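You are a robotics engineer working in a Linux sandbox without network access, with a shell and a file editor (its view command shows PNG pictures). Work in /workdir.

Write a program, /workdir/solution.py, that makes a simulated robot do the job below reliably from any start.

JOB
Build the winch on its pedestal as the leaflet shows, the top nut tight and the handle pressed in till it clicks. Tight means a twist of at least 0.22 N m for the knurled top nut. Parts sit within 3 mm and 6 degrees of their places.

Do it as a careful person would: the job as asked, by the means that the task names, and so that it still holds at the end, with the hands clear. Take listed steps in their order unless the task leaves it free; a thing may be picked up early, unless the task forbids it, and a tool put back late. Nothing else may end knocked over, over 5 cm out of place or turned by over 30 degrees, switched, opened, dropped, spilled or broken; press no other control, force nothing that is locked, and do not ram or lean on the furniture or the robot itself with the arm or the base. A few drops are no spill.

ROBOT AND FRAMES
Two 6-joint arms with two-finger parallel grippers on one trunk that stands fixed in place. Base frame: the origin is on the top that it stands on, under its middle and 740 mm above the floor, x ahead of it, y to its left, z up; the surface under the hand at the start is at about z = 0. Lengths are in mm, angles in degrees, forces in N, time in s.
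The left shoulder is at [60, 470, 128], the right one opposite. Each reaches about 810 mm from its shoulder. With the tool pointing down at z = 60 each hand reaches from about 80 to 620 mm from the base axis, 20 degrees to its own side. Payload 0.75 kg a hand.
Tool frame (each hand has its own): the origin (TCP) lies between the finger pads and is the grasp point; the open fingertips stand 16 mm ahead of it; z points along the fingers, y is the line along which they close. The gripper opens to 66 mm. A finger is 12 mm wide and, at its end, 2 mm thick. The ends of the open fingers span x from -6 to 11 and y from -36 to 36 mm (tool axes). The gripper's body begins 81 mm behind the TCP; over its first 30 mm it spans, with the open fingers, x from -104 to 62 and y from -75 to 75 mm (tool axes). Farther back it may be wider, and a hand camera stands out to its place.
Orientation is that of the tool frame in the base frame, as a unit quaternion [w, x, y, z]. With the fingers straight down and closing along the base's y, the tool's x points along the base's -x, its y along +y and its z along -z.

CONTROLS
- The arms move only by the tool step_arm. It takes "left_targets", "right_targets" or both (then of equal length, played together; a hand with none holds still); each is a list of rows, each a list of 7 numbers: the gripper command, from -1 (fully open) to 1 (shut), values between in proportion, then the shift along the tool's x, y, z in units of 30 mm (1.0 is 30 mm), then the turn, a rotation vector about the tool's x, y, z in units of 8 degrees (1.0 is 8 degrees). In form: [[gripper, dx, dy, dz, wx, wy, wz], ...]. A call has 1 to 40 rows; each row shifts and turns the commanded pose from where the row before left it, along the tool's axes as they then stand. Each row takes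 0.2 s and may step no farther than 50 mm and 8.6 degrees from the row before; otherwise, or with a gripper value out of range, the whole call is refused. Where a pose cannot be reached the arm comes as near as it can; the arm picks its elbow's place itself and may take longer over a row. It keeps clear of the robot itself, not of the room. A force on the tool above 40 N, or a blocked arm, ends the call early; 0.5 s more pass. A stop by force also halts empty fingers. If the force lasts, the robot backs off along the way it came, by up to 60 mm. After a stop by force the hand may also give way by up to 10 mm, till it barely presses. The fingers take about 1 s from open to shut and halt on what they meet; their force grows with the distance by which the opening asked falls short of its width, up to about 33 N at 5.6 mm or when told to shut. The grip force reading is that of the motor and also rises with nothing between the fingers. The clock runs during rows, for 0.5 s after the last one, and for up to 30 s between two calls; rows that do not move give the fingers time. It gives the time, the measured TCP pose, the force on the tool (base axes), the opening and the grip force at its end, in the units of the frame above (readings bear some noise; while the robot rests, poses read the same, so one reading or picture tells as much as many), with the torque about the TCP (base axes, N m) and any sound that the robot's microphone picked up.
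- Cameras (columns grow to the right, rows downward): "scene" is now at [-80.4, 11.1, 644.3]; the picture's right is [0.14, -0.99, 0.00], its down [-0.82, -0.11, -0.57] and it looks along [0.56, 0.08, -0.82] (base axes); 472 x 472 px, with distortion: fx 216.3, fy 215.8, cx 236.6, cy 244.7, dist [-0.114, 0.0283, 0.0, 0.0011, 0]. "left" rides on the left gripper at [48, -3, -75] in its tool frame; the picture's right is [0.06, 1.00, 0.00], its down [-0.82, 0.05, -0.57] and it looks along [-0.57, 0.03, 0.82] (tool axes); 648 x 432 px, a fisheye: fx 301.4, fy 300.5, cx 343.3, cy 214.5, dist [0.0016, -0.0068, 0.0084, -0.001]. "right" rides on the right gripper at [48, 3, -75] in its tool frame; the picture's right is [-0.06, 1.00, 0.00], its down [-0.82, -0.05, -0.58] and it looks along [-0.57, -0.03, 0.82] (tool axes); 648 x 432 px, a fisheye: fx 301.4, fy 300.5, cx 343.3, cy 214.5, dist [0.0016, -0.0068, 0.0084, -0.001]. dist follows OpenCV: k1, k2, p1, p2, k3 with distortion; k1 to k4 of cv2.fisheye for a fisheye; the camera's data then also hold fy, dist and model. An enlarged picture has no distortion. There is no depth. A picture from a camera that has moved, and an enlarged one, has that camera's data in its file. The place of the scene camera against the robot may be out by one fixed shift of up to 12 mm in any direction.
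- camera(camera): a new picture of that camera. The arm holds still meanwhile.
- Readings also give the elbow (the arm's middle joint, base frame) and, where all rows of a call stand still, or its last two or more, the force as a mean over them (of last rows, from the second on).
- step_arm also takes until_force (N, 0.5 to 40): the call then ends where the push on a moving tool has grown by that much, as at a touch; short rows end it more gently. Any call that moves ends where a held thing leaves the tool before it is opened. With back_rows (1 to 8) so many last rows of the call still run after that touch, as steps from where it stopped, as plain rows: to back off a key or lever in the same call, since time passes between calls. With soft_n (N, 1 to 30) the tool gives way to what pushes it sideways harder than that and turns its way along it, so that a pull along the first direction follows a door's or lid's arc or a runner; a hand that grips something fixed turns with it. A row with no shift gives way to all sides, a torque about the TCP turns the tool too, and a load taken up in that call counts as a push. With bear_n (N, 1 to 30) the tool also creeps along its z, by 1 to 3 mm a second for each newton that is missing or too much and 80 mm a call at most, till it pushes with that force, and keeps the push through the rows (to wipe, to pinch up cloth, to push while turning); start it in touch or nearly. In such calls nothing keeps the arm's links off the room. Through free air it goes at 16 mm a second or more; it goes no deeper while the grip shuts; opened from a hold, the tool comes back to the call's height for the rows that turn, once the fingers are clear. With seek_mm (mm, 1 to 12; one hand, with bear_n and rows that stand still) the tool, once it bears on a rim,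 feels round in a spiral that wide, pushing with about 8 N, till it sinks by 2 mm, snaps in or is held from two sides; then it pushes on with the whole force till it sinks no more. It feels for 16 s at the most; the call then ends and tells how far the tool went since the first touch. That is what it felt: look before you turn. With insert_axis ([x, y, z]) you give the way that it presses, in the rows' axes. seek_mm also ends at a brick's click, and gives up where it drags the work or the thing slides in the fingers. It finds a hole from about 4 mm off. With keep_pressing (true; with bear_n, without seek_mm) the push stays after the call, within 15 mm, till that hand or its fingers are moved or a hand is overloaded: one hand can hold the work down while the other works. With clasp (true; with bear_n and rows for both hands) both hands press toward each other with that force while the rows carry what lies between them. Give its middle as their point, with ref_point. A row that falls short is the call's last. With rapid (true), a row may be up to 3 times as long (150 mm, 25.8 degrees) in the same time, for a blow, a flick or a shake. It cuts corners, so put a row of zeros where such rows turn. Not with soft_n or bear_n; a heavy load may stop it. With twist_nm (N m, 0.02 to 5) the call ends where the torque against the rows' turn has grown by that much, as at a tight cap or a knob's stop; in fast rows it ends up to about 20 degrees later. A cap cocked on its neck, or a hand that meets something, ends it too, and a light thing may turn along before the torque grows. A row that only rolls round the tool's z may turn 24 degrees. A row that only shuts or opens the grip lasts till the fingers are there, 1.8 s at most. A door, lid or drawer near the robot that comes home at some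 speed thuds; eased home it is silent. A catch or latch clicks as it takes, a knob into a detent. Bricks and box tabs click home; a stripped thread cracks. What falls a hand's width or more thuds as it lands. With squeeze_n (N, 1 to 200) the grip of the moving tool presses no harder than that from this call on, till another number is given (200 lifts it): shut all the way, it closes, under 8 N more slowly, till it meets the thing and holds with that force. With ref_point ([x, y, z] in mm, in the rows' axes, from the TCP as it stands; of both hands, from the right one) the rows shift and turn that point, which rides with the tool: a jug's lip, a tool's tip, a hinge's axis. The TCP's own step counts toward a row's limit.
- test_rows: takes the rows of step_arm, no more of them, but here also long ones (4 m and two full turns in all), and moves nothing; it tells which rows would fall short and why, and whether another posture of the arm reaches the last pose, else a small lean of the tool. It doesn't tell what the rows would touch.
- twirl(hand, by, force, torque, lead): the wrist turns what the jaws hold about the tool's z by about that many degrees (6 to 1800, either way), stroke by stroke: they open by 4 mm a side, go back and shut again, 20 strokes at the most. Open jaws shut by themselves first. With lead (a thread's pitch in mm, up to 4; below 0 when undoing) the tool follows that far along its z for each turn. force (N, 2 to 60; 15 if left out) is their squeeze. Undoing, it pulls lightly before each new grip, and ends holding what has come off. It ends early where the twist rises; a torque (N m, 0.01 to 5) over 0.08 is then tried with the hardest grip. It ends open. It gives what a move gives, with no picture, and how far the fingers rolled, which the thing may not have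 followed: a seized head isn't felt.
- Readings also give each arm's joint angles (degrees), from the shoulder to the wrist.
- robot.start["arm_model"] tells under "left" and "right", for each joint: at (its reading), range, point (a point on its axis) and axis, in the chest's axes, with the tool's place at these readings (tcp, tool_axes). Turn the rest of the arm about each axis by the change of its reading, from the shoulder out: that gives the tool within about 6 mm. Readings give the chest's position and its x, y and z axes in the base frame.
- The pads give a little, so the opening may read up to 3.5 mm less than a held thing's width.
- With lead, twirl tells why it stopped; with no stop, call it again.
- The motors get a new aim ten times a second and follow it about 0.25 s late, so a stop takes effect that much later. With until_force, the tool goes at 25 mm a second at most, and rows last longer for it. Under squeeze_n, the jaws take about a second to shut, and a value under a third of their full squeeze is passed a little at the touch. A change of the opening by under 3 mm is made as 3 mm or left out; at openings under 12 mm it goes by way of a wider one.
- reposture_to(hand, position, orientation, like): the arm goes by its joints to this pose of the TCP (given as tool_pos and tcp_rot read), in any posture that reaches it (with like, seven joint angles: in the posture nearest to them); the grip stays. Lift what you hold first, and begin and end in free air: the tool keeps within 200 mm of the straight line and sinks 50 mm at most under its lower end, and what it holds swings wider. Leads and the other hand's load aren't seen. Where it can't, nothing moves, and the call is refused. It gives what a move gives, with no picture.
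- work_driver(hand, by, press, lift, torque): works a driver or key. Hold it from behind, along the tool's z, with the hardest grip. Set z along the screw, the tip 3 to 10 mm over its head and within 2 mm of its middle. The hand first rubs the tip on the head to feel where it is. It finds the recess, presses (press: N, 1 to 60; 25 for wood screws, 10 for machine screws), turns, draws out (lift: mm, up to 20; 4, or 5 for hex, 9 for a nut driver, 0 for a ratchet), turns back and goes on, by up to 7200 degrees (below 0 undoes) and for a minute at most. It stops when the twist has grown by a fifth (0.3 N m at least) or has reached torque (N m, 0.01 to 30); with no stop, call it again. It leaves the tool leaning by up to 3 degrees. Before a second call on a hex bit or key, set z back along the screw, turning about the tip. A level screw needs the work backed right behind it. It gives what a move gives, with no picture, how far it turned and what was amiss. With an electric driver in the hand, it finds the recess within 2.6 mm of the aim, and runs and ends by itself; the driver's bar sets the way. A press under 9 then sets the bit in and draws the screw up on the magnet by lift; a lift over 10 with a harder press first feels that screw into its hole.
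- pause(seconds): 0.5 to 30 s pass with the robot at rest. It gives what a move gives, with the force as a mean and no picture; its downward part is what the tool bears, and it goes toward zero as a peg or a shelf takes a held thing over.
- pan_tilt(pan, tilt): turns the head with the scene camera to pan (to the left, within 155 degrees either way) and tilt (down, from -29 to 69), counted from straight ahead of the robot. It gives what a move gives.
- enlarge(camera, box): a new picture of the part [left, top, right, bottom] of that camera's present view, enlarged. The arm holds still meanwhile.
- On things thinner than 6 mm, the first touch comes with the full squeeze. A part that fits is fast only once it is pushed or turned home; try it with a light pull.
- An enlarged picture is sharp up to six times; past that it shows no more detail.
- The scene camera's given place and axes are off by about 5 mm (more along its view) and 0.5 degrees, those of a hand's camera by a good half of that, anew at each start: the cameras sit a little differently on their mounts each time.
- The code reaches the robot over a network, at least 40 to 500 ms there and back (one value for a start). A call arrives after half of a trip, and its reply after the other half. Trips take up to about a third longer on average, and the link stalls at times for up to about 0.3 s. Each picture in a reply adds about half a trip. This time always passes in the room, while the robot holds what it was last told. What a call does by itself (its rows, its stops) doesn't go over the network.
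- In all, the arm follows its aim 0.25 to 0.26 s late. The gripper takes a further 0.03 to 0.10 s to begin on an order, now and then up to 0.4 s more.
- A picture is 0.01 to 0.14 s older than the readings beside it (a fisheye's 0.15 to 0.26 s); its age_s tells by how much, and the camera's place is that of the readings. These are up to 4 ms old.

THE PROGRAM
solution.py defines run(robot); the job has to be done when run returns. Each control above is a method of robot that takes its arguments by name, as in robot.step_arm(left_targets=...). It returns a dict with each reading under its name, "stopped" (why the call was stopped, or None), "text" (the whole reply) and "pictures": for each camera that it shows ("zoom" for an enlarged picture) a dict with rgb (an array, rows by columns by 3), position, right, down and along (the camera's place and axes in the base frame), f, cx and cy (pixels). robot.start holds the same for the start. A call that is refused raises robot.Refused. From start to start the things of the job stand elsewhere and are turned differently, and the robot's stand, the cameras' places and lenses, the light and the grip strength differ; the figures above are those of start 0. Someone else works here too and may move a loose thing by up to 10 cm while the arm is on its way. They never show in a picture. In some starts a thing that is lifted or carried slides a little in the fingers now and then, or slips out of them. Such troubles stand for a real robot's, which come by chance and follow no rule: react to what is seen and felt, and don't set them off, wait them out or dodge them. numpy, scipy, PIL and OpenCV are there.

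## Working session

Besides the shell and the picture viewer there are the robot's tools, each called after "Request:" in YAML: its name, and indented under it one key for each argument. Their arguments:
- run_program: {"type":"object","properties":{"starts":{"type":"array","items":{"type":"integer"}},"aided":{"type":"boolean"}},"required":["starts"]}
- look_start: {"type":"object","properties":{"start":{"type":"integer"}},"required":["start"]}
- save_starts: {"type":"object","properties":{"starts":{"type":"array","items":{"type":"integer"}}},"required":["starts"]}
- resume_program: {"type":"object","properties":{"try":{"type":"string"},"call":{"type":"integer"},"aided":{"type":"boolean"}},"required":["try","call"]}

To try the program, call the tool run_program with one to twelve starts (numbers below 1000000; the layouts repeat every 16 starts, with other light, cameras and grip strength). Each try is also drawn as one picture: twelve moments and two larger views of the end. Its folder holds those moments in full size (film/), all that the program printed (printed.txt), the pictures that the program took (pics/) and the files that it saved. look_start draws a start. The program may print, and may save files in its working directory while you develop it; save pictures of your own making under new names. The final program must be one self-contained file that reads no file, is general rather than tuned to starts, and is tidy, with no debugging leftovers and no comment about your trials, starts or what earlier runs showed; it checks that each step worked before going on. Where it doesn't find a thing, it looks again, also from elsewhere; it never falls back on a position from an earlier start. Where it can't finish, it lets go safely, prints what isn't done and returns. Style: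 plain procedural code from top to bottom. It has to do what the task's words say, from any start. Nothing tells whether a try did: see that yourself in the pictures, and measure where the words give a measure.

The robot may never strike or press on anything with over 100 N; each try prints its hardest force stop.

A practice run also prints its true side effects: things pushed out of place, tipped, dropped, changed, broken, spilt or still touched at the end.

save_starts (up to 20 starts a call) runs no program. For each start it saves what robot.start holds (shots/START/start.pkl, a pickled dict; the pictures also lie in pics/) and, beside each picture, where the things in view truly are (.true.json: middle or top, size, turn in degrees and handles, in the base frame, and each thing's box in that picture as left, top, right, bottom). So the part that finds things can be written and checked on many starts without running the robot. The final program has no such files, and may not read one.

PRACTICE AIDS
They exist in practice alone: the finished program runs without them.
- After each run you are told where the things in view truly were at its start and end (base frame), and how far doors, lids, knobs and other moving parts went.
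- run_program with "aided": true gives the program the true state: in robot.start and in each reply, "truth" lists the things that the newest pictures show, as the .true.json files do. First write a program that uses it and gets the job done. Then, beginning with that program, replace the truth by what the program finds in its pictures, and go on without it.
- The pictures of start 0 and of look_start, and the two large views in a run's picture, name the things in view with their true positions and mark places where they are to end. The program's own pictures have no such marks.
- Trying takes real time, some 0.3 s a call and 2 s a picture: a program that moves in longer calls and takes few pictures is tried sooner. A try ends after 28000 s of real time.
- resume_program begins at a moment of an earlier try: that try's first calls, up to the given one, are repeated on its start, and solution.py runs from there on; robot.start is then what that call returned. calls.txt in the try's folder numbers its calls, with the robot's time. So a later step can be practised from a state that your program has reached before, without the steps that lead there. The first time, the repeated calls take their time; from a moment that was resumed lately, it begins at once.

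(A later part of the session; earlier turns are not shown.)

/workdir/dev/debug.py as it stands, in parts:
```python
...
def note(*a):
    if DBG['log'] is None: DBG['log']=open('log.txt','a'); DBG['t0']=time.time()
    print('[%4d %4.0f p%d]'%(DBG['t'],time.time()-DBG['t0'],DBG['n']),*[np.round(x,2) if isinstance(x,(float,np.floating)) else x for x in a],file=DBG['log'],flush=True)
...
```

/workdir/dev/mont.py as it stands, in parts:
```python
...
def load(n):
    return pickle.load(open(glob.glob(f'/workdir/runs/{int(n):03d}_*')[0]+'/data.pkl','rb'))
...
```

```bash
cd /workdir && cat src/50_calibrate.py src/60_parts.py
```

```text
# ---------------------------------------------------------------- learning where the hands truly are

def finger_mask(picture):
    """The pixels that the camera's own fingers may cover."""
    mask = np.zeros(picture['rgb'].shape[:2], np.uint8)
    if picture['camera'] in ARM:
        arm = ARM[picture['camera']]
        for side in (-1, 1):
            corners = [(x, side * (picture['width'] / 2 + y), z) for x, y, z in
                       ((-1.9, 0, 16), (8.1, 0, 16), (8.1, 1.5, 16), (-24, 6, -45), (22, 6, -45), (22, 26, -45), (-24, 26, -45))]
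            points = np.array([np.linspace(a, b, 8) for a, b in itertools.combinations(corners, 2)]).reshape(-1, 3)
            spots = np.clip(project(picture, carry(inv(arm['eye']), points)), -5000, 5000)
            cv2.fillConvexPoly(mask, cv2.convexHull(spots.astype(np.int32)), 1)
        size = 3 + 2 * int(picture['f'] * arm['eye_doubt'] / 100)
        mask = cv2.dilate(mask, np.ones((size, size), np.uint8))
    return mask


def pedestal_edges(eye, picture=None):
    plate = np.array([(79.6, 84.6, 19.2), (-79.6, 84.6, 19.2), (-79.6, -84.6, 19.2), (79.6, -84.6, 19.2)])
    edges = [segment(a, b, 20) for a, b in zip(plate, np.roll(plate, -1, 0)) if (eye - (a + b) / 2)[:2] @ (a + b)[:2] < 0]
    edges += [circle(3.45, 20.5, (x, y), 14) for x in (-67, 67) for y in (-72, 72)]
    edges += [circle(3.45, 25, 52 * about(2, a)[:2, 0], 14) for a in (0, -40, 140, 180)]
    edges += [circle(61.9, 24.4, count=50), flanks(15, 85, 165, eye, count=14), flanks(18, 28, 47, eye, count=3)]
    edges += [circle(radius, 37.6, boss, 13) for boss in BOSSES for radius in (9, 5.14)]
    if eye[2] > POST_TOP + 30:
        edges += [circle(13.73, POST_TOP, count=20), circle(9.65, POST_TOP, count=20), circle(8.39, 181.5, count=20)]
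    edges = np.vstack(edges)
    return edges[~behind(edges, eye, 14.4, 20, 175) & ~behind(edges, eye, 17.5, 20, 49)]


def pedestal_seen(h, q, errors):
    """The pedestal's pose in a camera's frame, as a shift and turn from the expected one."""
    return six_of(inv(camera_pose(h, q, errors)) @ JOB['pedestal'])


def viewing_poses(h, target, width, distances, elevations, rolls=24, azimuths=18):
    """Reachable and clear joint readings from which a hand's camera looks at a point."""
    d, e, a, r = (v.ravel() for v in np.meshgrid(distances, elevations, np.arange(azimuths) * 360 / azimuths,
                                                 np.arange(rolls) * 360 / rolls))
    cameras = shift(*target) @ about(2, a) @ about(1, -90 - e) @ about(2, r) @ shift(0, 0, -d) @ about(0, -8)
    q = joints_for(h, cameras @ inv(ARM[h]['eye']))
    q = q[joint_room(q) > 6]
    q = q[np.linspace(0, len(q) - 1, min(len(q), 400)).astype(int)]
    return q[clearance(h, q, width, all_obstacles(), ARM[h]['load']) > 30]


def sight_pedestal(h):
    """Finds the pedestal in a new picture and improves the arm's model by it."""
    arm = ARM[h]
    seen = inv(camera_pose(h, arm['q'])) @ JOB['pedestal']
    edges = pedestal_edges(inv(seen)[:3, 3])
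    effect = slopes(lambda e: gap(seen, inv(camera_pose(h, arm['q'], e)) @ JOB['pedestal'], (0, 0, 50)), arm['errors'])[1]
    doubt = np.sqrt(np.diag(effect @ inv(arm['knowledge']) @ effect.T))
    angle = (2.2 * norm(doubt[:2]) + 3) / norm(seen[:3, 3])
    picture = snap(h, carry(seen, edges[:, :3]), 8 + 300 * angle)
    seen = inv(picture['pose']) @ JOB['pedestal']
    middle = carry(seen, edges[:, :3].mean(0))
    rolls = np.linspace(-1, 1, 1 + 2 * int(doubt[5] + 0.5)) * 2 * doubt[5] * (doubt[5] >= 0.5)
    guesses = [pose(np.r_[0, 0, 0, middle / norm(middle) * roll]) @ seen for roll in rolls]
    index, slide, _ = slide_to_match(picture, guesses, edges, min(angle * picture['f'], 150))
    axis = np.cross(middle, middle + np.r_[slide * middle[2] / picture['f'], 0]) / (middle @ middle)
    seen = pose(np.r_[0, 0, 0, np.degrees(axis)]) @ guesses[index]
    x, share, count, told = fit_edges([picture], pedestal_edges, lambda x, _: nudged(seen, x, (0, 0, 50)), np.zeros(6),
                                      [15] * 3 + [3] * 3, (12, 8, 5, 4, 3))
    note('sight', h, doubt, slide, x, share, count)  #D
    note_fit(picture, nudged(seen, x, (0, 0, 50)), pedestal_edges)  #D
    if share < 0.5 or count < 150:
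        return False
    spread = 9 * inv(told + 1e-3 * np.eye(6)) + np.diag([0.15, 0.15, 0.3, 0.1, 0.1, 0.1]) ** 2
    arm['sightings'].append((picture['q'], nudged(seen, x, (0, 0, 50)), np.linalg.cholesky(inv(spread)).T))
    fit_arm(h)
    return True


def fit_arm(h):
    """The errors of an arm's readings that best explain all its sightings of the pedestal."""
    arm = ARM[h]
    q, seen, weight = (np.array(v) for v in zip(*arm['sightings']))

    def misses(errors):
        expected = inv(camera_pose(h, q, errors)) @ JOB['pedestal']
        turned = Rotation.from_matrix((expected @ inv(seen))[:, :3, :3]).as_rotvec(degrees=True)
        off = np.c_[carry(expected, (0, 0, 50)) - carry(seen, (0, 0, 50)), turned]
        return np.r_[np.einsum('nij,nj->ni', weight, off).ravel(), errors / ERROR_SPREAD]
    result = least_squares(misses, arm['errors'], loss='soft_l1', f_scale=2.0)
    arm['errors'], arm['knowledge'] = result.x, result.jac.T @ result.jac + 0.2 * np.diag(ERROR_SPREAD ** -2.0)
    note('arm', h, result.x, np.sqrt(np.mean(result.fun ** 2)))  #D


def calibrate(h):
    """The joint readings are degrees off. Pictures of the pedestal from the most telling postures show by how much."""
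    arm = ARM[h]
    centre = carry(JOB['pedestal'], (0, 0, 60))
    options = viewing_poses(h, centre, 66, (240, 310, 400), (35, 50, 65, 80), 12, 12)
    effects = []
    for q in options:
        seen = inv(camera_pose(h, q)) @ JOB['pedestal']
        effect = slopes(lambda e: gap(seen, inv(camera_pose(h, q, e)) @ JOB['pedestal'], (0, 0, 50)), arm['errors'])[1]
        effects.append(effect / np.array([0.3, 0.3, 0.7, 0.25, 0.25, 0.15])[:, None])
    effects = np.array(effects)
    worth = np.zeros(len(options))
    for attempt in range(20):
        if len(arm['sightings']) >= 11:
            return
        gain = np.linalg.slogdet(np.eye(6) + effects @ inv(arm['knowledge']) @ effects.transpose(0, 2, 1))[1]
        best = (gain * (1 - abs(options - arm['q']).max(1) / 700) + worth).argmax()
        worth[best] = -1e3
        travel(h, options[best])
        sight_pedestal(h)
    if len(arm['sightings']) < 7:
        raise Trouble('the %s camera does not see the pedestal well' % h)


def finger_edges(eye, picture):
    half = picture['width'] / 2
    return np.vstack([segment((a[0], s * (half + a[1]), a[2]), (b[0], s * (half + b[1]), b[2]), count)[1:last]
                      for s in (-1, 1) for a, b, count, last in (((8.1, -0.1, 16), (-1.9, -0.1, 15.9), 14, 13),
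                                                                 ((-1.9, -0.1, 15.9), (-18.35, 4.5, -30), 30, 20),
                                                                 ((8.1, 1.5, 16), (15.75, 16, -20), 24, 14))])


def find_fingers(h):
    """Finds the camera's seat on the hand from pictures of the fingers at three openings."""
    arm = ARM[h]
    seen = inv(arm['mount'])
    pictures = []
    for width in (14, 40, 66):
        set_fingers(h, width)
        picture = snap(h, carry(seen, [(0, width / 2 + 10, 20), (0, -width / 2 - 10, 20), (10, 0, -10)]), 15)
        picture['fingers'] = np.zeros(picture['rgb'].shape[:2], np.uint8)
        pictures.append(picture)
    slide = slide_to_match(picture, [seen], finger_edges(None, picture), 45)[1]
    seen = shift(*slide * seen[2, 3] / picture['f'], 0) @ seen
    x, share, _, _ = fit_edges(pictures, finger_edges, lambda x, _: nudged(seen, x), np.zeros(6), [4] * 3 + [0.15] * 3,
                               (20, 14, 9, 6, 4, 3))
    note('fingers', h, six_of(arm['mount'] @ nudged(seen, x)), share)  #D
    for picture in pictures: note_fit(picture, nudged(seen, x), finger_edges)  #D
    if share > 0.7:
        arm['eye'], arm['eye_doubt'] = inv(nudged(seen, x)), 0.8
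    return share > 0.7


def wake_up(robot):
    JOB.clear()
    JOB.update(robot=robot, lens=robot.start['pictures'], head_error=np.eye(4), fixtures=[], things=[])
    for h in HANDS:
        ARM[h] = dict(errors=np.zeros(15), knowledge=np.diag(ERROR_SPREAD ** -2.0), sightings=[], grip=-1.0,
                      load=None, adrift=True, eye_doubt=7)
    take_readings(robot.start)
    for h, arm in ARM.items():
        arm['mount'] = arm['eye'] = inv(arm['tool']) @ given_pose(JOB['lens'][h])
        arm['sag'] = droop(h, arm['q'])[0]
        arm['aim'] = arm['q'] + arm['sag']


# ---------------------------------------------------------------- the parts' shapes

def height_of(kind):
    return max(z for _, z in KINDS[kind]['section'])


def radius_of(kind):
    return max(r for r, _ in KINDS[kind]['section'])


def like_turns(kind, step=15):
    """The turns after which a part looks the same."""
    return np.arange(0, 360, KINDS[kind].get('alike') or step)


def both_sides(half):
    return np.array(half + [(x, -y) for x, y in half[::-1]], float)


def carry_edges(m, edges):
    return np.c_[carry(m, edges[:, :3]), edges[:, 3:6] @ m[:3, :3].T]


def hidden_by(kind, points, eye):
    """Which points the body of a part hides from the eye, all in the part's frame."""
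    shape = KINDS[kind]
    if 'body' not in shape:
        body = np.zeros((2000, 700), np.uint8)
        cut = shape['section'] + [(0, 0)] * (shape['section'][0][0] == 0)
        cut += [(cut[-1][0] - 3, 0), (cut[-1][0] - 8, cut[0][1] - 4)] * (kind in ('drum', 'deep jaw'))
        cv2.fillPoly(body, [np.round(np.array(cut) * 10 + (0, 10)).astype(np.int32)], 1)
        shape['body'] = cv2.erode(body, np.ones((3, 3), np.uint8))
    ray = eye - points[:, :3]
    nearby = np.geomspace(0.4, 130, 30) / norm(ray, axis=1, keepdims=True)
    crossing = (np.linspace(0.5, height_of(kind) - 0.5, 12) - points[:, 2:3]) / (ray[:, 2:] + 1e-9)
    steps = points[:, None, :3] + np.clip(np.hstack([nearby, crossing]), nearby[:, :1], 1)[..., None] * ray[:, None]
    return shape['body'][np.clip(steps[..., 2] * 10 + 10.5, 0, 1999).astype(int),
                         np.clip(norm(steps[..., :2], axis=2) * 10 + 0.5, 0, 699).astype(int)].any(1)


def pocket_edges(pockets, z):
    return [carry_edges(shift(x, y, z) @ about(2, turn), polygon(both_sides(rim), 0))
            for x, y, turn in pockets for rim in POCKET_RIMS]


def part_edges(kind, eye):
    """The edges of a part that can be seen from the eye, in the part's frame."""
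    section = KINDS[kind]['section']
    if kind == 'pawl':
        return np.vstack([polygon(both_sides(PAWL_TOP), 14, 0.7), polygon(both_sides(PAWL_SIDE), 13.3, 2.5)])
    if kind == 'gear':
        tooth = np.array([(12.7, -1.8, 0), (16, -0.72, 0), (16, 0.72, 0), (12.7, 1.8, 0)])
        outline = carry(about(2, np.arange(16) * 22.5), tooth).reshape(-1, 3)[:, :2]
        return np.vstack([polygon(outline, 12, 2), circle(4.25, 12)])
    edges = [circle(r, z, count=int(max(40, 1.5 * r)) if z > 1 else 20) for r, z in section if r > 0]
    edges += [flanks(r, z1, z0, eye, count=int(2 + (z0 - z1) / 3)) for (r, z0), (r1, z1) in zip(section, section[1:])
              if r == r1 and z0 > z1 + 8]
    if kind == 'pedestal':
        edges += pocket_edges(BASE_POCKETS, POCKET_TOP) + [circle(r, BOSS_TOP, boss, 30) for boss in BOSSES for r in (9, 5.14)]
        edges += [circle(3.45, 25, 52 * about(2, a)[:2, 0], 20) for a in (0, -40, 140, 180)]
    if kind == 'drum':
        edges += pocket_edges(DRUM_POCKETS, 99)
    if kind == 'feeder':
        edges += [segment((24, s * 8, 4), (49, s * 5.3, 4), 14) for s in (-1, 1)] + [segment((56.5, -5, 8), (56.5, 5, 8), 6)]
    edges = np.vstack(edges)
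    return edges[~hidden_by(kind, edges, eye)]


def visible_edges(thing, at, eye):
    """Those edges of a thing at this pose that no other part hides; the eye is in the thing's frame."""
    edges = part_edges(thing['kind'], eye)
    for other in [JOB['base']] + JOB['things']:
        if other is not thing:
            place = inv(pose_of(other)) @ at
            if len(edges) and norm(place[:2, 3]) < 200:
                edges = edges[~hidden_by(other['kind'], carry(place, edges[:, :3]), carry(place, eye))]
    return edges


def pose_of(thing):
    return hand_pose(thing['hand']) @ ARM[thing['hand']]['holds'] if thing['state'] == 'held' else thing['pose']


def part_blocks(kind, at):
    """A part as obstacles."""
    x, y, z = at[:3, 3]
    turn = heading(at[:, 0])
    if lean_of(at) > 30:
        middle = carry(at, (0, 0, height_of(kind) / 2))
        return [block(*middle[:2], radius_of(kind), middle[2] + radius_of(kind), heading(at[:, 2]), height_of(kind) / 2)]
    if kind == 'pawl':
        return [block(x, y, 4, z + 14, turn, 4.5)]
    section = KINDS[kind]['section']
    blocks = [block(x, y, r, z + top) for r, top in section
              if not any(r1 >= r and top1 >= top and (r1, top1) != (r, top) for r1, top1 in section)]
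    if kind == 'drum':
        blocks += [block(*carry(at, (px, py, 0))[:2], 6.7, z + 99, turn, 4.5) for px, py, _ in DRUM_POCKETS]
    if kind == 'feeder':
        blocks.append(block(*carry(at, (38, 0, 0))[:2], 7, z + 9, turn, 13))
    return blocks


def part_balls(kind):
    """Balls that stand for a part in the hand."""
    balls = [(*point[:3], 0) for r, z in KINDS[kind]['section'] for point in circle(r, z, count=4 + int(r / 2))]
    balls += [(0, 0, z, 8) for z in range(8, height_of(kind) - 20, 12)]
    return np.array(balls + [(x, 0, 4, 5) for x in (30, 42, 53)] * (kind == 'feeder'), float)


def all_obstacles(without=None):
    return JOB['fixtures'] + [b for thing in JOB['things'] if thing is not without and thing['state'] != 'held'
                              for b in part_blocks(thing['kind'], thing['pose'])]


def pedestal_blocks():
    at = JOB['pedestal']
    x, y, turn = *at[:2, 3], heading(at[:, 0])
    return ([block(x, y, 3, 20, turn, 77, 82), block(x, y, 62, 25), block(x, y, 18, 50), block(x, y, 15, POST_TOP)]
            + [block(*carry(at, (*boss, 0))[:2], 9, 37.6) for boss in BOSSES]
            + [block(*carry(at, (px, py, 0))[:2], 6.7, 37.5, turn + pt, 4.5) for px, py, pt in BASE_POCKETS])


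# ---------------------------------------------------------------- measuring a part

def picture_of(h, thing, margin=12):
    """An enlarged picture of a thing where it is thought to be."""
    r, top = radius_of(thing['kind']) + margin, height_of(thing['kind'])
    outline = np.vstack([circle(r, top + margin / 2, count=12), circle(r, max(top - 40, -margin / 2), count=12)])
    if thing['kind'] == 'feeder':
        outline = np.vstack([outline, circle(margin, 5, (55, 0), 6)])
    return snap(h, carry(inv(camera_pose(h, ARM[h]['q'])) @ pose_of(thing), outline[:, :3]), 0)


def measure(pictures, thing, spread, search=0, turns=(0,), pivot=None):
    """A thing's pose from pictures, and the share of its edges that were met. spread is how far it may be from where
    it is thought to be, along and about its own axes; search (mm) and turns widen the first look."""
    pivot = (0, 0, height_of(thing['kind'])) if pivot is None else pivot
    picture, spread = pictures[-1], np.array(spread, float)
    start = guess = pose_of(thing)
    view = inv(picture['pose'])

    def changed(x):
        return start @ shift(*pivot) @ pose(x) @ shift(*-np.array(pivot))
    if search:
        guesses = [guess @ about(2, turn) for turn in turns]
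        edges = visible_edges(thing, guess, carry(inv(guess), picture['pose'][:3, 3]))
        edges = edges[uncovered(picture, pixels(picture, carry(guess, edges[:, :3])))] if len(turns) == 1 else edges
        if len(edges) < 20:
            return guess, 0
        reach = search * picture['f'] / carry(view @ guess, pivot)[2]
        index, slide, _ = slide_to_match(picture, [view @ g for g in guesses], edges, reach)
        start = guesses[index]
        effect = slopes(lambda x: pixels(picture, carry(changed(np.r_[x, 0, 0, 0]), pivot)), np.zeros(3))[1] * spread[:3]
        start = changed(np.r_[spread[:3] * (np.linalg.pinv(effect) @ slide), 0, 0, 0])
    x, share, count, told = fit_edges(pictures, lambda eye, _: visible_edges(thing, start, eye),
                                      lambda x, p: inv(p['pose']) @ changed(x), np.zeros(6), spread / 4, (9, 6, 4, 3, 3))
    for p in pictures: note_fit(p, inv(p['pose']) @ changed(x), lambda eye, _: visible_edges(thing, start, eye), '%s %.2f' % (thing['kind'], share))  #D
    note('measure', thing['kind'], gap(guess, changed(x), pivot), share, count)  #D
    return changed(x), share * (count >= 20)
```

```bash
cd /workdir && cat src/70_plan.py src/80_handle.py t/aid.py t/m2.py dev/debug.py; cat /tmp/r2.py
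```

```text
# ---------------------------------------------------------------- choosing grips

def grip_pose(kind, lean, turn):
    """The hand's pose in a part's frame: the camera side toward the heading turn, the fingers leaning that way, and
    the middle of as much pad as reaches over the part on the part's axis."""
    hand = about(1, -lean) @ about(0, 180)
    if kind == 'drum':
        return about(2, turn) @ shift(0, 0, 66) @ hand @ shift(-3, 0, -7)
    u, v = (w.ravel() for w in np.meshgrid(np.linspace(0, 1, 21), np.linspace(0, 1, 33)))
    pad = np.c_[(1 - u) * (1 - v), u * (1 - v), u * v, (1 - u) * v] @ PAD
    pad = carry(hand, np.insert(pad, 1, 0, axis=1))
    lowest, bite = pad[:, 2].min(), KINDS[kind]['bite']
    middle = np.average(pad[:, 0], weights=(pad[:, 2] < lowest + bite) * (1 - v))
    return about(2, turn) @ shift(-middle, 0, height_of(kind) - bite - lowest) @ hand


def grips_for(kind, more_leans=()):
    """The grips on a kind of part, each with how much less it is liked than the first."""
    leans = list(dict.fromkeys(KINDS[kind]['leans'] + more_leans))
    return [(grip_pose(kind, lean, turn), 0.5 * leans.index(lean)) for lean in leans for turn in KINDS[kind].get('turns', (0,))]


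def opening_for(kind):
    return min(KINDS[kind]['width'] + 11, 66)


def backed_off(kind, hand, distance):
    """A gripping pose drawn back along the way by which the fingers come and go."""
    if kind == 'drum':
        return hand @ shift(0, 0, -1.5 * distance)
    return shift(0, 0, distance) @ hand


def ease(h, hands, width, obstacles):
    """How well an arm does at each row of hand poses: the clearance and the joints' room, or far below zero."""
    q = joints_for(h, hands)
    room = np.minimum(joint_room(q), (q[..., 2] - 22) / 2).min(1)
    score = np.full(len(q), -99.0)
    ok = np.nan_to_num(room, nan=-1) > 2
    if ok.any():
        clear = clearance(h, q[ok].reshape(-1, 6), width, obstacles, tips=4, alone=True).reshape(ok.sum(), -1).min(1)
        score[ok] = np.where(clear > 4, np.minimum(clear, 12) + 0.25 * np.minimum(room[ok], 20), clear - 50)
    return score


def pick_option(h, thing, at, grip):
    """The best way to take a part that lies at this pose with a given grip: the score, and the turn about its own
    axis that it has to be given in thought."""
    kind = thing['kind']
    spins = like_turns(kind, 10)
    hands = at @ about(2, spins) @ grip
    way = [backed_off(kind, hands, d) for d in (0, 15, 35)] + [shift(0, 0, lift_for(kind)) @ hands]
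    score = ease(h, np.stack(way, 1), opening_for(kind), all_obstacles(thing))
    return score.max(), spins[score.argmax()]


def lift_for(kind):
    return 55 if kind == 'spindle' else 25


def seat_of(step):
    x, y, z, turn = step['seat']
    return carrier_of(step)['pose'] @ shift(x, y, z) @ about(2, turn)


def carrier_of(step):
    return next(thing for thing in [JOB['base']] + JOB['things'] if thing['kind'] == step['on'])


def place_option(h, thing, step, grip):
    """The best way to put a part in with a given grip: the score, the turn on its seat, and how high to let go."""
    kind = thing['kind']
    obstacles = all_obstacles(thing)
    spins = like_turns(kind)
    hands = seat_of(step) @ about(2, spins) @ grip
    score, release = np.full(len(hands), -99.0), np.zeros(len(hands))
    for height in step['release']:
        todo = np.flatnonzero(score < 0)
        if len(todo):
            way = [shift(0, 0, z) @ hands[todo] for z in np.linspace(height, step['clear'] + 14, 2 + int(step['clear'] / 30))]
            way.append(backed_off(kind, way[0], 25))
            score[todo] = ease(h, np.stack(way, 1), KINDS[kind]['width'] + 6, obstacles)
            release[todo] = height
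    score = np.where(score > 0, np.maximum(score - 0.2 * release, 0.1), score)
    return score.max(), spins[score.argmax()], release[score.argmax()]


def place_options(thing, step):
    """All the ways in which a hand can put a part in."""
    options = []
    for h in HANDS:
        for grip, dislike in grips_for(thing['kind']):
            score, spin, release = place_option(h, thing, step, grip)
            if score > 0:
                options.append(dict(score=score - dislike, hand=h, grip=grip, seat_spin=spin, release=release))
    return options


def direct_plan(thing, at, places):
    """The best way to take a part from this pose and put it in with one and the same grip."""
    plans = []
    for place in places:
        score, spin = pick_option(place['hand'], thing, at, place['grip'])
        if score > 0:
            plans.append(dict(place, score=place['score'] + score, spin=spin))
    return max(plans, key=lambda plan: plan['score'], default=None)


def relay_plan(thing, places):
    """A way to set a part down where a hand can take it again and put it in."""
    kind = thing['kind']
    takings = []
    for h in HANDS:
        options = [(*pick_option(h, thing, thing['pose'], grip), grip)
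                   for grip, _ in grips_for(kind, () if kind == 'drum' else (0, -15, 15, -45))]
        options = [dict(score=score - lean_of(-grip) / 20, hand=h, grip=grip, spin=spin)
                   for score, spin, grip in options if score > 0]
        takings += sorted(options, key=lambda option: -option['score'])[:4]
    spots = np.array([(x, y, 0, 0) for x in range(140, 520, 25) for y in range(-300, 480, 25)], float)
    free = distances(spots + (0, 0, 1e4, 0), [b[:6] + [2e4] for b in all_obstacles(thing)]) - radius_of(kind)
    free = np.where(free > 80, 80, free) - 35 * (kind == 'feeder')
    merit = free - 0.25 * np.max([norm(spots[:, :2] - SHOULDER[h][:2], axis=1) for h in HANDS], 0)
    plans, tried = [], []
    for k in np.argsort(-merit):
        if free[k] < 12 or any(norm(spots[k] - other) < 45 for other in tried):
            continue
        tried.append(spots[k])
        for yaw in range(0, int(KINDS[kind].get('alike', 1)), 45):
            at = shift(*spots[k, :3]) @ about(2, yaw)
            onward = direct_plan(thing, at, places)
            for taking in takings if onward else ():
                score, spin = pick_option(taking['hand'], thing, at, taking['grip'])
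                if score > 0:
                    plans.append(dict(taking, score=taking['score'] + score + onward['score'], relay=at @ about(2, spin)))
        if len(tried) >= (4 if plans else 25):
            break
    return max(plans, key=lambda plan: plan['score'], default=None)


# ---------------------------------------------------------------- taking and putting

def face(h, point, distances=(150, 190), elevations=(85, 70, 55), near=None):
    """Takes a hand to where its camera looks at a point from close by, in a posture like the one given."""
    options = viewing_poses(h, point, ARM[h]['width'], distances, elevations)
    if not len(options):
        raise Trouble('the %s camera cannot get a look' % h)
    eyes = camera_pose(h, options)[:, :3, 3] - point
    steep = eyes[:, 2] / norm(eyes, axis=1)
    near = ARM[h]['q'] if near is None else near
    travel(h, options[(abs(options - near).max(1) / 100 - 3 * steep + norm(eyes, axis=1) / 200).argmin()])


def examine(h, thing, search):
    """Measures a resting part from where the hand is. Tells whether it is there."""
    alike = KINDS[thing['kind']].get('alike', 0)
    swing = min(alike / 2, 180 if search > 5 else 12)
    found, share = measure([picture_of(h, thing, search + 4)], thing, [search, search, 3, 0.01, 0.01, 8 if alike else 0.01],
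                           search, np.linspace(-swing, swing, 1 + 2 * int(swing / 3)))
    if share > 0.4:
        thing['pose'] = found
    return share > 0.4


def hold(h, thing, holds):
    """Notes what a hand holds, and its pose in the hand's frame."""
    balls = part_balls(thing['kind'])
    ARM[h].update(holds=holds, load=np.c_[carry(holds, balls[:, :3]), balls[:, 3]])
    thing.update(state='held', hand=h)


def take(h, thing, plan):
    kind = thing['kind']

    def goal(back=0):
        return backed_off(kind, thing['pose'] @ about(2, plan['spin']) @ plan['grip'], back)
    park(OTHER[h])
    ARM[h]['grip'] = -1.0
    face(h, carry(thing['pose'], (0, 0, height_of(kind))), near=joints_for(h, goal()))
    if not examine(h, thing, 10):
        raise Trouble('the %s is not where it was' % kind)
    ARM[h]['grip'] = 1 - opening_for(kind) / 33
    travel(h, joints_for(h, goal(30)))
    if not examine(h, thing, 4):
        raise Trouble('the %s is not where it was' % kind)
    glide(h, goal(KINDS[kind]['bite'] + 5))
    settle(h, goal(KINDS[kind]['bite'] + 4), (3, 0, 14), 1.5, 2, tries=3)
    glide(h, goal(1.5))
    settle(h, goal(), (3, 0, 14), 0.7, 0.7, 1.0)
    note('at grip', *DBG['settle'])  #D
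    set_fingers(h, 0)
    holds = inv(hand_pose(h)) @ thing['pose'] @ about(2, plan['spin'])
    holds = shift(0, -carry(holds, (0, 0, height_of(kind)))[1], 0) @ holds
    note('gripped', kind, ARM[h]['width'], ARM[h]['reply'][h + '_finger_force'], six_of(plan['grip'] @ holds))  #D
    hold(h, thing, holds)
    glide(h, shift(0, 0, lift_for(kind)) @ hand_pose(h), 0.3)
    note('lifted', ARM[h]['width'])  #D


def check_hold(h, thing):
    """Measures where a part sits in the fingers now."""
    alike = KINDS[thing['kind']].get('alike', 0)
    found, share = measure([picture_of(h, thing, 6)], thing, [3, 3, 3, 3, 3, 3 if alike else 0.01], 3,
                           np.arange(-10, 12, 2.5) if thing['kind'] == 'gear' else (0,))
    if share > 0.4:
        hold(h, thing, inv(hand_pose(h)) @ found)
    return share


def sight_seat(h, step, seat):
    """A seat as this arm sees it from here, measured by the edges round about it."""
    carrier = carrier_of(step)
    point = carry(seat, (0, 0, min(step['clear'], POST_TOP - seat[2, 3])))
    around = np.vstack([circle(30, z, point[:2], 12)[:, :3] for z in (point[2] + 5, point[2] - 15)])
    picture = snap(h, carry(inv(camera_pose(h, ARM[h]['q'])), around), 0)
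    found, share = measure([picture], carrier, [4, 4, 3, 0.5, 0.5, 0.5 if carrier is JOB['base'] else 4], 4,
                           pivot=carry(inv(carrier['pose']), point))
    if share < 0.35:
        return seat
    x, y, z, turn = step['seat']
    moved = found @ inv(carrier['pose'])
    return shift(*carry(moved, point) - point) @ seat @ about(2, heading(moved[:, 0]))


def let_go(h, thing, at, extra=8):
    set_fingers(h, min(KINDS[thing['kind']]['width'] + extra, 66))
    thing.update(pose=at, state='loose')
    ARM[h]['load'] = None
    ARM[h]['sag'] = droop(h, ARM[h]['q'])[0]


def press_down(h, goal, point, tries=4):
    """Lowers the hand toward a pose, pushing no more than lightly. Returns how far short it stays."""
    arm = ARM[h]
    free = arm['sag'].copy()
    rate = slopes(lambda q: carry(hand_pose(h, q), point), arm['q'])[1]
    for attempt in range(tries):
        short = carry(hand_pose(h), point)[2] - carry(goal, point)[2]
        if short < 0.8:
            break
        creep(h, shift(0, 0, max(short - 3, 0)) @ goal, point, np.array([0.5, 0.5, 0.7, 0.8, 0.8, 0.8]))
        wound = rate @ (arm['sag'] - free)
        arm['sag'] = free + (arm['sag'] - free) * min(1, 2.5 / (norm(wound) + 1e-9))
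        note('  press', gap(goal, hand_pose(h), point), wound, ARM[h]['reply'][h + '_force'])  #D
    short = carry(hand_pose(h), point)[2] - carry(goal, point)[2]
    if short > 1.5:
        arm['sag'] = free
    return short


def slide_down(h, goal, point):
    """Lowers the hand to a pose in stages, easing it on where it sticks. Returns how far short it stays."""
    short = gap(goal, hand_pose(h), point)[2]
    while short > 5:
        stage = shift(0, 0, max(short - 15, 2)) @ goal
        glide(h, stage, 0.15)
        note('  slide', gap(stage, hand_pose(h), point), ARM[h]['reply'][h + '_force'])  #D
        if gap(stage, hand_pose(h), point)[2] > 4 and press_down(h, stage, point) > 4:
            return gap(goal, hand_pose(h), point)[2]
        short = gap(goal, hand_pose(h), point)[2]
    return press_down(h, goal, point)


def put_in(h, thing, step, plan):
    arm = ARM[h]
    seat = nominal = seat_of(step) @ about(2, plan['seat_spin'])
    entry, mouth = step['entry'], (0, 0, step['clear'] - step['entry'] if thing['kind'] != 'ring' else 0)

    def hand_at(height, aside=(0, 0)):
        return shift(*aside, height) @ seat @ inv(arm['holds'])
    travel(h, joints_for(h, hand_at(step['clear'] + 14)))
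    check_hold(h, thing)
    seat = sight_seat(h, step, nominal)
    if step['clear'] > entry:
        settle(h, hand_at(step['clear'] + 10), arm['holds'][:3, 3], 1.5, 3, 1, 4)
        slide_down(h, hand_at(entry + 6), arm['holds'][:3, 3])
    depth = max(entry - 5, plan['release'])
    for attempt, aside in enumerate(SEARCH_PATTERN):
        glide(h, hand_at(entry + 3, aside), 0.3)
        if attempt in (1, 2, 8):
            check_hold(h, thing)
            seat = sight_seat(h, step, nominal)
        point = carry(arm['holds'], mouth)
        settle(h, hand_at(entry + 2, aside), point, 0.4, 1.0, 0.7)
        note('over', *DBG['settle'])  #D
        if press_down(h, hand_at(depth, aside), point, 6) < 1.5:
            break
    else:
        raise Trouble('the %s does not go in' % thing['kind'])
    note('in at attempt', attempt)  #D
    if depth > plan['release'] + 1:
        note('slid', slide_down(h, hand_at(plan['release'], aside), point))
    let_go(h, thing, seat)
    thing['state'] = 'built'
    glide(h, backed_off(thing['kind'], hand_pose(h), 30), 0.3)


def set_down(h, thing, plan):
    arm = ARM[h]
    travel(h, joints_for(h, shift(0, 0, 15) @ plan['relay'] @ inv(arm['holds'])))
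    check_hold(h, thing)
    goal = plan['relay'] @ inv(arm['holds'])
    settle(h, shift(0, 0, 5) @ goal, arm['holds'][:3, 3], 3, 1.5, 1, 5)
    press_down(h, shift(0, 0, -1) @ goal, arm['holds'][:3, 3])
    at = pose_of(thing)
    let_go(h, thing, shift(at[0, 3], at[1, 3], 0) @ about(2, heading(at[:, 0])), 11)
    glide(h, backed_off(thing['kind'], hand_pose(h), 30), 0.3)


def fit_part(step):
    kind = step['kind']
    loose = [t for t in JOB['things'] if t['kind'] == kind and t['state'] == 'loose']
    for attempt in range(3):
        places = place_options(loose[0], step)
        plans = [(direct_plan(thing, thing['pose'], places), thing) for thing in loose]
        if not any(plan for plan, _ in plans):
            plans = [(relay_plan(thing, places), thing) for thing in loose[:1]]
        if not any(plan for plan, _ in plans):
            raise Trouble('no way to bring the %s in' % kind)
        plan, thing = max((p for p in plans if p[0]), key=lambda p: p[0]['score'])
        note_plan(thing, plan)  #D
        take(plan['hand'], thing, plan)
        if 'relay' not in plan:
            put_in(plan['hand'], thing, step, plan)
            return plan['hand'], thing
        set_down(plan['hand'], thing, plan)


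NAMES={'gear pin':'pin','drum washer':'washer','roller cage':'cage','stripper ring':'ring','feeder arm':'feeder','knurled top nut':'nut'}
def truth_pedestal(robot):
    tr={t['name']:t for t in robot.start['truth']}
    ped=np.round((np.array(tr['drum washer']['centre'])+[-115,304,0]-[330,0,0])/50)*50+[330,0,0]
    JOB['pedestal']=shift(ped[0],ped[1],0); x,y=ped[:2]
    JOB['fixtures']=pedestal_blocks()+[block(x+335,y+6,5,270,0,95,215),block(-40,0,60,700),block(60,470,90,170),block(60,-470,90,170),block(300,0,5,120,0,600,800)]
    return ped
def truth_things(truth):
    JOB['things']=[]
    for t in truth:
        k=NAMES.get(t['name'],t['name'])
        if k in KINDS:
            M=shift(t['centre'][0],t['centre'][1],t['foot_top_z'][0])@about(2,t['yaw'])
            if k=='feeder': M=M@about(2,-90)@shift(-17,0,0)
            JOB['things'].append(dict(kind=k,pose=M,state='loose'))
        elif 'handle' in k: JOB['fixtures'].append(block(*t['centre'][:2],18,t['foot_top_z'][1],t['yaw'],100))
    x,y=JOB['pedestal'][:2,3]+(115,-304)
    JOB['fixtures']+=[block(x,y+114,1,17,0,27,69),block(x,y,1,6,0,27,45),block(x,y+13,1,12,0,27,3),block(x,y-10,1,12,0,27,3),block(x,y+159,16,40)]
def show_truth(robot,h,names):
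    T=robot.camera(camera=h).get('truth')
    for t in T:
        if NAMES.get(t['name'],t['name']) in names and norm(np.array(t['centre'][:2])-JOB['pedestal'][:2,3])<100: note('TRUTH',t['name'],np.array(t['centre'])-JOB['pedestal'][:3,3],t['yaw'],t['tilt'],t['foot_top_z'])
def save_state(name='state.pkl'):
    pickle.dump(({h:dict(ARM[h],reply=None) for h in HANDS},{k:v for k,v in JOB.items() if k!='robot'},DBG['t']),open(name,'wb'))
def load_state(robot,path):
    A,J,_=pickle.load(open(path,'rb')); JOB.update(J,robot=robot)
    for h in HANDS: ARM[h]=A[h]
    if 'left_tool_pos' in robot.start: take_readings(robot.start)
def quick_start(robot,path):
    """no calibration: take it from an earlier run of the same start"""
    wake_up(robot); truth_pedestal(robot); JOB['base']=dict(kind='pedestal',pose=JOB['pedestal'],state='built')
    for h in HANDS: park(h)
    A,J,_=pickle.load(open(path,'rb')); JOB.update(J,robot=robot); JOB['fixtures']+=[block(60,470,90,170),block(60,-470,90,170)]
    for h in HANDS: ARM[h].update({k:A[h][k] for k in('errors','knowledge','sightings','eye','eye_doubt','mount')})
def refresh(robot,kind):
    """aided stand-in for re-finding"""
    for tilt,pan in ((58,0),(58,40),(58,-40)):
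        robot.pan_tilt(pan=pan,tilt=tilt)
        for t in robot.camera(camera='scene')['truth']:
            if NAMES.get(t['name'],t['name'])==kind:
                th=[x for x in JOB['things'] if x['kind']==kind and x['state']=='loose'][0]
                th['pose']=shift(*t['centre'][:2],0); return
def run(robot):
    first=int(open('/workdir/t/first').read().split()[0])
    if first==0: quick_start(robot,'/workdir/runs/017_start2/state.pkl')
    else: load_state(robot,open('/workdir/t/first').read().split()[1]+'/state%d.pkl'%first)
    for i,step in list(enumerate(STEPS))[first:]:
        save_state('state%d.pkl'%i); note('STEP',i,step['kind'])
        try: h,thing=fit_part(step)
        except Trouble as e:
            if 'not where' not in str(e): raise
            note(e); refresh(robot,step['kind']); h,thing=fit_part(step)
        show_truth(robot,h,[step['kind']])
        examine(h,thing,4)
        if step['kind']=='drum': face(h,carry(thing['pose'],(0,0,99))); examine(h,thing,4)
        if step['kind']=='nut': break
    save_state('state%d.pkl'%(i+1))
import numpy as np, pickle, time, os, sys, cv2
np.set_printoptions(precision=2,suppress=True,linewidth=220)
DBG={'pics':[],'log':None,'t':0,'n':0,'truth':None,'calls':0,'keep':True,'fits':0}
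def _sol():
    f=sys._getframe(2)
    return f.f_globals
def note(*a):
    if DBG['log'] is None: DBG['log']=open('log.txt','a'); DBG['t0']=time.time()
    print('[%4d %4.0f p%d]'%(DBG['t'],time.time()-DBG['t0'],DBG['n']),*[np.round(x,2) if isinstance(x,(float,np.floating)) else x for x in a],file=DBG['log'],flush=True)
def note_call(h,reply):
    DBG['t']=reply['time_s']; DBG['calls']+=1
    if reply['stopped']: note('STOPPED',h,reply['stopped'],'|',reply['text'][:300])
    for l in reply['text'].split('\n'):
        if l and not l.startswith(('time_s','left_','right_','chest ','head pan','left joints allow','right joints allow')): note('TEXT',l[:400])
def note_settle(h,k,miss):
    DBG['settle']=(k,miss)
    if DBG.get('verbose'): note('  settle',k,miss)
def note_picture(p,reply):
    p['n']=DBG['n']; DBG['n']+=1
    if reply.get('truth'): DBG['truth']=reply['truth']; p['truth']=reply['truth']
    if DBG['keep']:
        os.makedirs('pk',exist_ok=True); pickle.dump(p,open('pk/%03d.pkl'%p['n'],'wb'))
def note_fit(p,seen,edges_from,tag=''):
    g=sys._getframe(1).f_globals
    if not DBG.get('draw',True): return
    E=edges_from(np.linalg.inv(seen)[:3,3],p); u=g['project'](p,g['carry'](seen,E[:,:3])); ok=g['uncovered'](p,u)
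    im=p.setdefault('drawn',(255*(p['rgb']/255.)**.7).astype(np.uint8)[:,:,::-1].copy())
    for x,k in zip(u,ok):
        if np.abs(x).max()<5000: cv2.circle(im,(int(x[0]*16),int(x[1]*16)),14,(255,0,255) if k else (0,0,255),-1,cv2.LINE_AA,4)
    cv2.putText(im,'%d %s'%(p['n'],tag),(3,16),0,0.6,(0,255,255),1,cv2.LINE_AA)
    os.makedirs('fit',exist_ok=True); cv2.imwrite('fit/%03d.jpg'%p['n'],im,[cv2.IMWRITE_JPEG_QUALITY,90])
def note_plan(thing,plan):
    g=plan['grip']; lean=np.degrees(np.arctan2(g[2,0],-g[2,2]))
    note('PLAN',thing['kind'],thing['pose'][:3,3],plan['hand'],'lean %.0f score %.1f'%(lean,plan['score']),{k:float(v) for k,v in plan.items() if k in('spin','seat_spin','release')},plan['relay'][:2,3] if 'relay' in plan else '')
exec(open('/workdir/dev/fake.py').read())
import time
A,J,_=pickle.load(open('/workdir/runs/017_start2/state.pkl','rb')); JOB.update(J); ARM.update(A); JOB['fixtures']+=[block(60,470,90,170),block(60,-470,90,170)]
for step in STEPS:
    t=time.time(); loose=[x for x in JOB['things'] if x['kind']==step['kind'] and x['state']=='loose']
    places=place_options(loose[0],step); plans=[(direct_plan(x,x['pose'],places),x) for x in loose]
    if not any(p for p,_ in plans): plans=[(relay_plan(loose[0],places),loose[0])]
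    if not any(p for p,_ in plans): print('NONE',step['kind'],len(places)); thing=loose[0]
    else:
        plan,thing=max((p for p in plans if p[0]),key=lambda p:p[0]['score']); note_plan(thing,plan); note(len(places),time.time()-t)
    thing.update(pose=seat_of(step),state='built')
print(open('log.txt').read())
```

View /workdir/v/leaf.png

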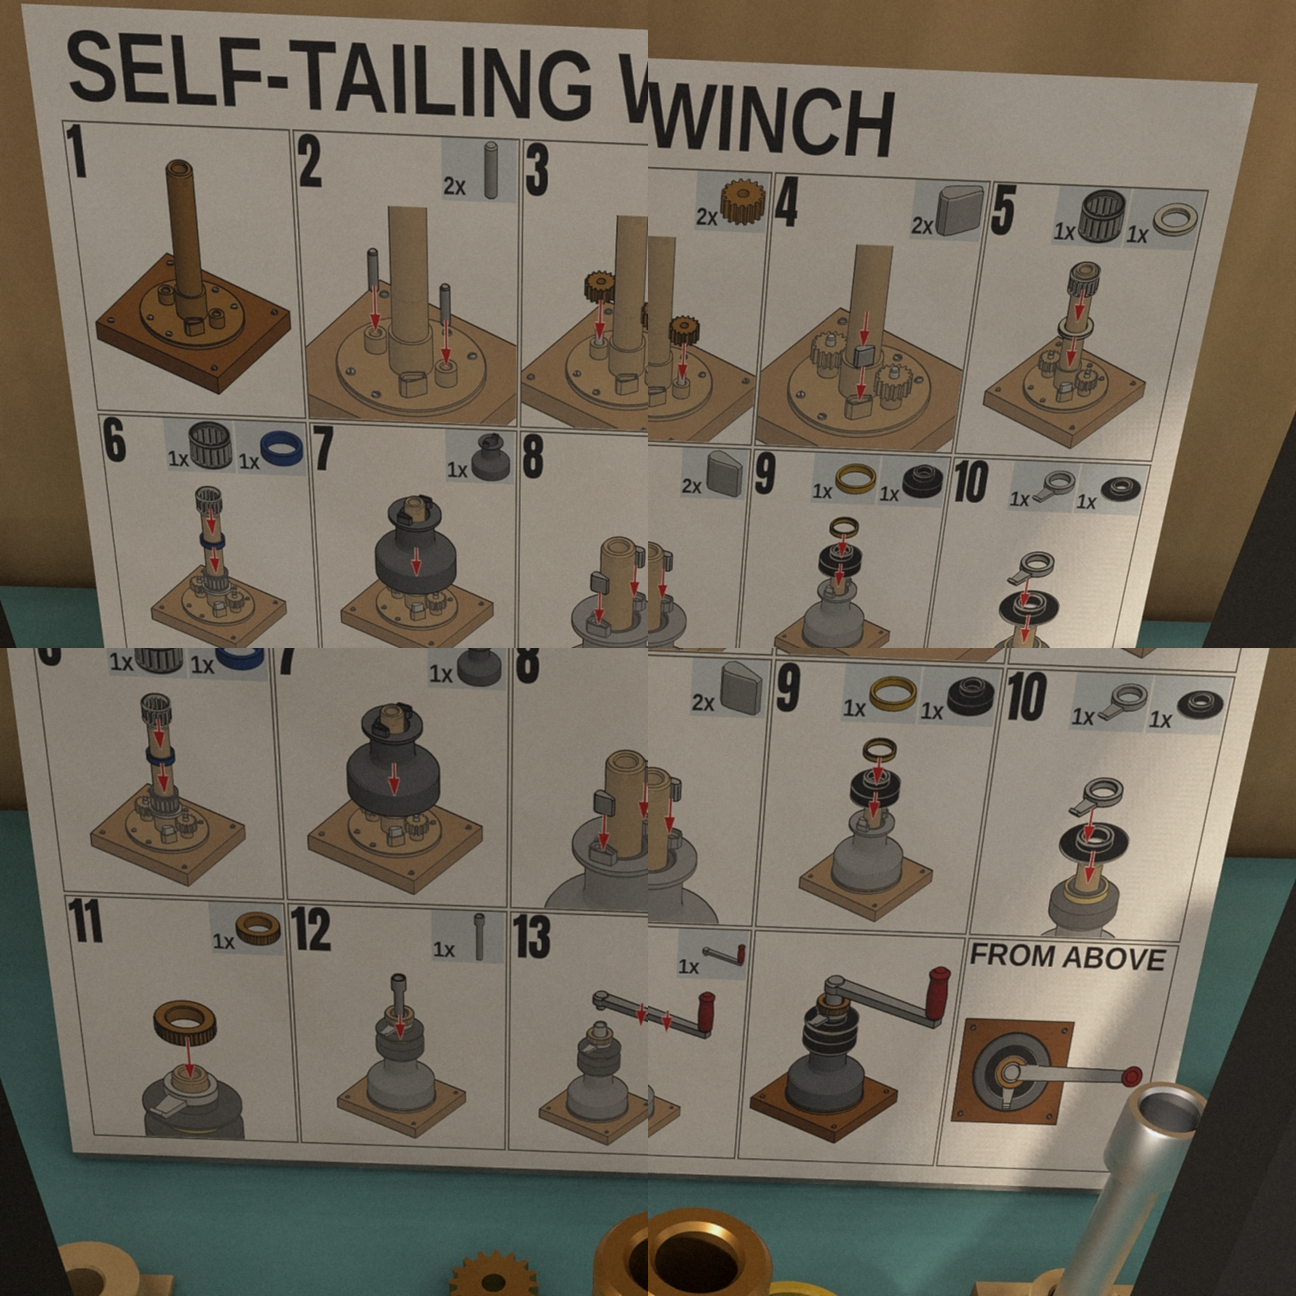

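```bash
cd /workdir && cat dev/fake.py build.py; ls runs; ls runs/014_start2 | head -30; cat shots/2/pics/*scene*.true.json | python -c "
import json,sys
d=json.load(sys.stdin)
for t in (d if isinstance(d,list) else d.get('things',d)): print(t)
" | cut -c1-330
```

```text
"""a crude stand-in for the robot (no pictures), to shake out planner bugs"""
import pickle,sys,os,numpy as np
os.makedirs('/tmp/fk',exist_ok=True); os.chdir('/tmp/fk')
if os.path.exists('log.txt'): os.remove('log.txt')
G={'__name__':'sol'}; exec(compile(open('/workdir/solution.py').read(),'solution.py','exec'),G); globals().update({k:v for k,v in G.items() if k!='__name__'})
class Robot:
    def __init__(s,n): s.start=pickle.load(open(f'/workdir/shots/{n}/start.pkl','rb'))
"""python build.py [main.py] [--final]: joins src/NN_*.py (and a test main) into solution.py"""
import sys,glob
final='--final' in sys.argv; mains=[a for a in sys.argv[1:] if not a.startswith('--')]
txt=''.join(open(f).read() for f in sorted(glob.glob('/workdir/src/[0-9]*.py')))
if final: txt=''.join(l for l in txt.splitlines(True) if not l.rstrip().endswith('#D')).rstrip()+'\n'
else:
    txt=txt.replace('from debug import *','import sys; sys.path.insert(0,"/workdir/dev")\nimport debug, importlib; importlib.reload(debug)\nfrom debug import *')
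    open('/workdir/dev/lib.py','w').write(txt)
    txt+=''.join(open(m).read()+'\n' for m in mains)
open('/workdir/solution.py','w').write(txt); compile(txt,'solution.py','exec'); print(len(txt.splitlines()),'lines')
002_start1
003_start0
004_start0
005_start0
006_start0
007_start2
008_start0
008_start2
008_start7
009_start0
010_start0
011_start0
012_start2
012_start3
012_start4
013_start2
014_start2
015_start2
016_start2
017_start2
018_start2
019_start2
calls.txt
film
film.png
fit
log.txt
pics
pk
printed.txt
solution.py
state0.pkl
state1.pkl
state2.pkl
state3.pkl
state4.pkl
state5.pkl
state6.pkl
{'name': 'gear pin', 'centre': [319.0, -367.0, 15.0], 'size': [8.0, 8.0, 30.0], 'yaw': 167.0, 'tilt': 0, 'foot_top_z': [0.0, 30.0]}
{'name': 'gear', 'centre': [540.0, -288.0, 6.0], 'size': [32.0, 32.0, 12.0], 'yaw': -173.0, 'tilt': 0, 'foot_top_z': [0.0, 12.0], 'box': [308, 182, 318, 191]}
{'name': 'gear pin', 'centre': [545.0, 47.0, 15.0], 'size': [8.0, 8.0, 30.0], 'yaw': -89.0, 'tilt': 0, 'foot_top_z': [0.0, 30.0]}
{'name': 'gear', 'centre': [507.0, -121.0, 6.0], 'size': [32.0, 32.0, 12.0], 'yaw': -17.0, 'tilt': 0, 'foot_top_z': [0.0, 12.0], 'box': [261, 190, 270, 199]}
{'name': 'pawl', 'centre': [272.0, -248.0, 7.0], 'size': [17.0, 8.0, 14.0], 'yaw': 91.0, 'tilt': 0, 'foot_top_z': [0.0, 14.0]}
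{'name': 'pawl', 'centre': [344.0, -246.0, 7.0], 'size': [17.0, 8.0, 14.0], 'yaw': 6.0, 'tilt': 0, 'foot_top_z': [0.0, 14.0]}
{'name': 'pawl', 'centre': [334.0, -152.0, 7.0], 'size': [17.0, 8.0, 14.0], 'yaw': -161.0, 'tilt': 0, 'foot_top_z': [0.0, 14.0]}
{'name': 'pawl', 'centre': [250.0, -204.0, 7.0], 'size': [17.0, 8.0, 14.0], 'yaw': -159.0, 'tilt': 0, 'foot_top_z': [0.0, 14.0]}
{'name': 'drum washer', 'centre': [445.0, -354.0, 15.0], 'size': [50.0, 50.0, 5.0], 'yaw': -90.0, 'tilt': 0, 'foot_top_z': [12.0, 17.0], 'box': [330, 200, 347, 212]}
{'name': 'roller cage', 'centre': [441.0, 31.0, 12.0], 'size': [42.0, 42.0, 24.0], 'yaw': -104.0, 'tilt': 0, 'foot_top_z': [0.0, 24.0], 'box': [213, 202, 226, 217]}
{'name': 'roller cage', 'centre': [139.0, -280.0, 12.0], 'size': [42.0, 42.0, 24.0], 'yaw': -128.0, 'tilt': 0, 'foot_top_z': [0.0, 24.0], 'box': [329, 287, 348, 306]}
{'name': 'spacer', 'centre': [267.0, -442.0, 5.0], 'size': [41.0, 41.0, 10.0], 'yaw': -159.0, 'tilt': 0, 'foot_top_z': [0.0, 10.0], 'box': [373, 247, 388, 261]}
{'name': 'drum', 'centre': [299.0, 147.0, 50.0], 'size': [120.0, 120.0, 99.0], 'yaw': 152.0, 'tilt': 0, 'foot_top_z': [0.0, 99.0], 'box': [157, 221, 200, 269]}
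{'name': 'deep jaw', 'centre': [610.0, 273.0, 17.0], 'size': [84.0, 84.0, 34.0], 'yaw': 4.0, 'tilt': 0, 'foot_top_z': [0.0, 34.0], 'box': [141, 166, 166, 186]}
{'name': 'stripper ring', 'centre': [88.0, 103.0, 5.0], 'size': [55.0, 55.0, 9.0], 'yaw': 174.0, 'tilt': 0, 'foot_top_z': [0.0, 9.0], 'box': [178, 310, 202, 333]}
{'name': 'flat jaw', 'centre': [146.0, 311.0, 8.0], 'size': [84.0, 84.0, 15.0], 'yaw': 63.0, 'tilt': 0, 'foot_top_z': [0.0, 15.0], 'box': [98, 285, 130, 316]}
```

```bash
cd /workdir && grep -h TRUTH runs/014_start2/log.txt | tail -12; python - <<'E'
s=open('t/m2.py').read()
s=s.replace("""            if 'not where' not in str(e): raise
""","""            if 'no way' in str(e): note(e); continue
            if 'not where' not in str(e): raise
""")
open('t/m2.py','w').write(s)
E
echo 0 > t/first; python build.py t/aid.py t/m2.py
```

```text
[ 128   50 p15] TRUTH gear pin [ 0. 35. 40.] -33.0 0 [25.0, 55.0]
[ 179   70 p20] TRUTH gear pin [  0. -35.  40.] -31.0 0 [25.0, 55.0]
[ 244   98 p25] TRUTH gear [-1. 36. 43.] 45.0 0 [37.0, 49.0]
[ 301  124 p30] TRUTH gear [-1. 36. 43.] 45.0 0 [37.0, 49.0]
[ 301  124 p30] TRUTH gear [ -1. -35.  43.] 105.0 0 [37.0, 49.0]
[ 367  151 p36] TRUTH pawl [   4. -102.    7.] -161.0 0 [0.0, 14.0]
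[ 367  151 p36] TRUTH pawl [30. 22. 40.] 141.0 0 [33.0, 47.0]
[ 415  171 p41] TRUTH pawl [-29. -22.  40.] -39.0 0 [33.0, 47.0]
[ 415  171 p41] TRUTH pawl [   4. -102.    7.] -161.0 0 [0.0, 14.0]
[ 415  171 p41] TRUTH pawl [30. 22. 40.] 141.0 0 [33.0, 47.0]
1425 lines
```

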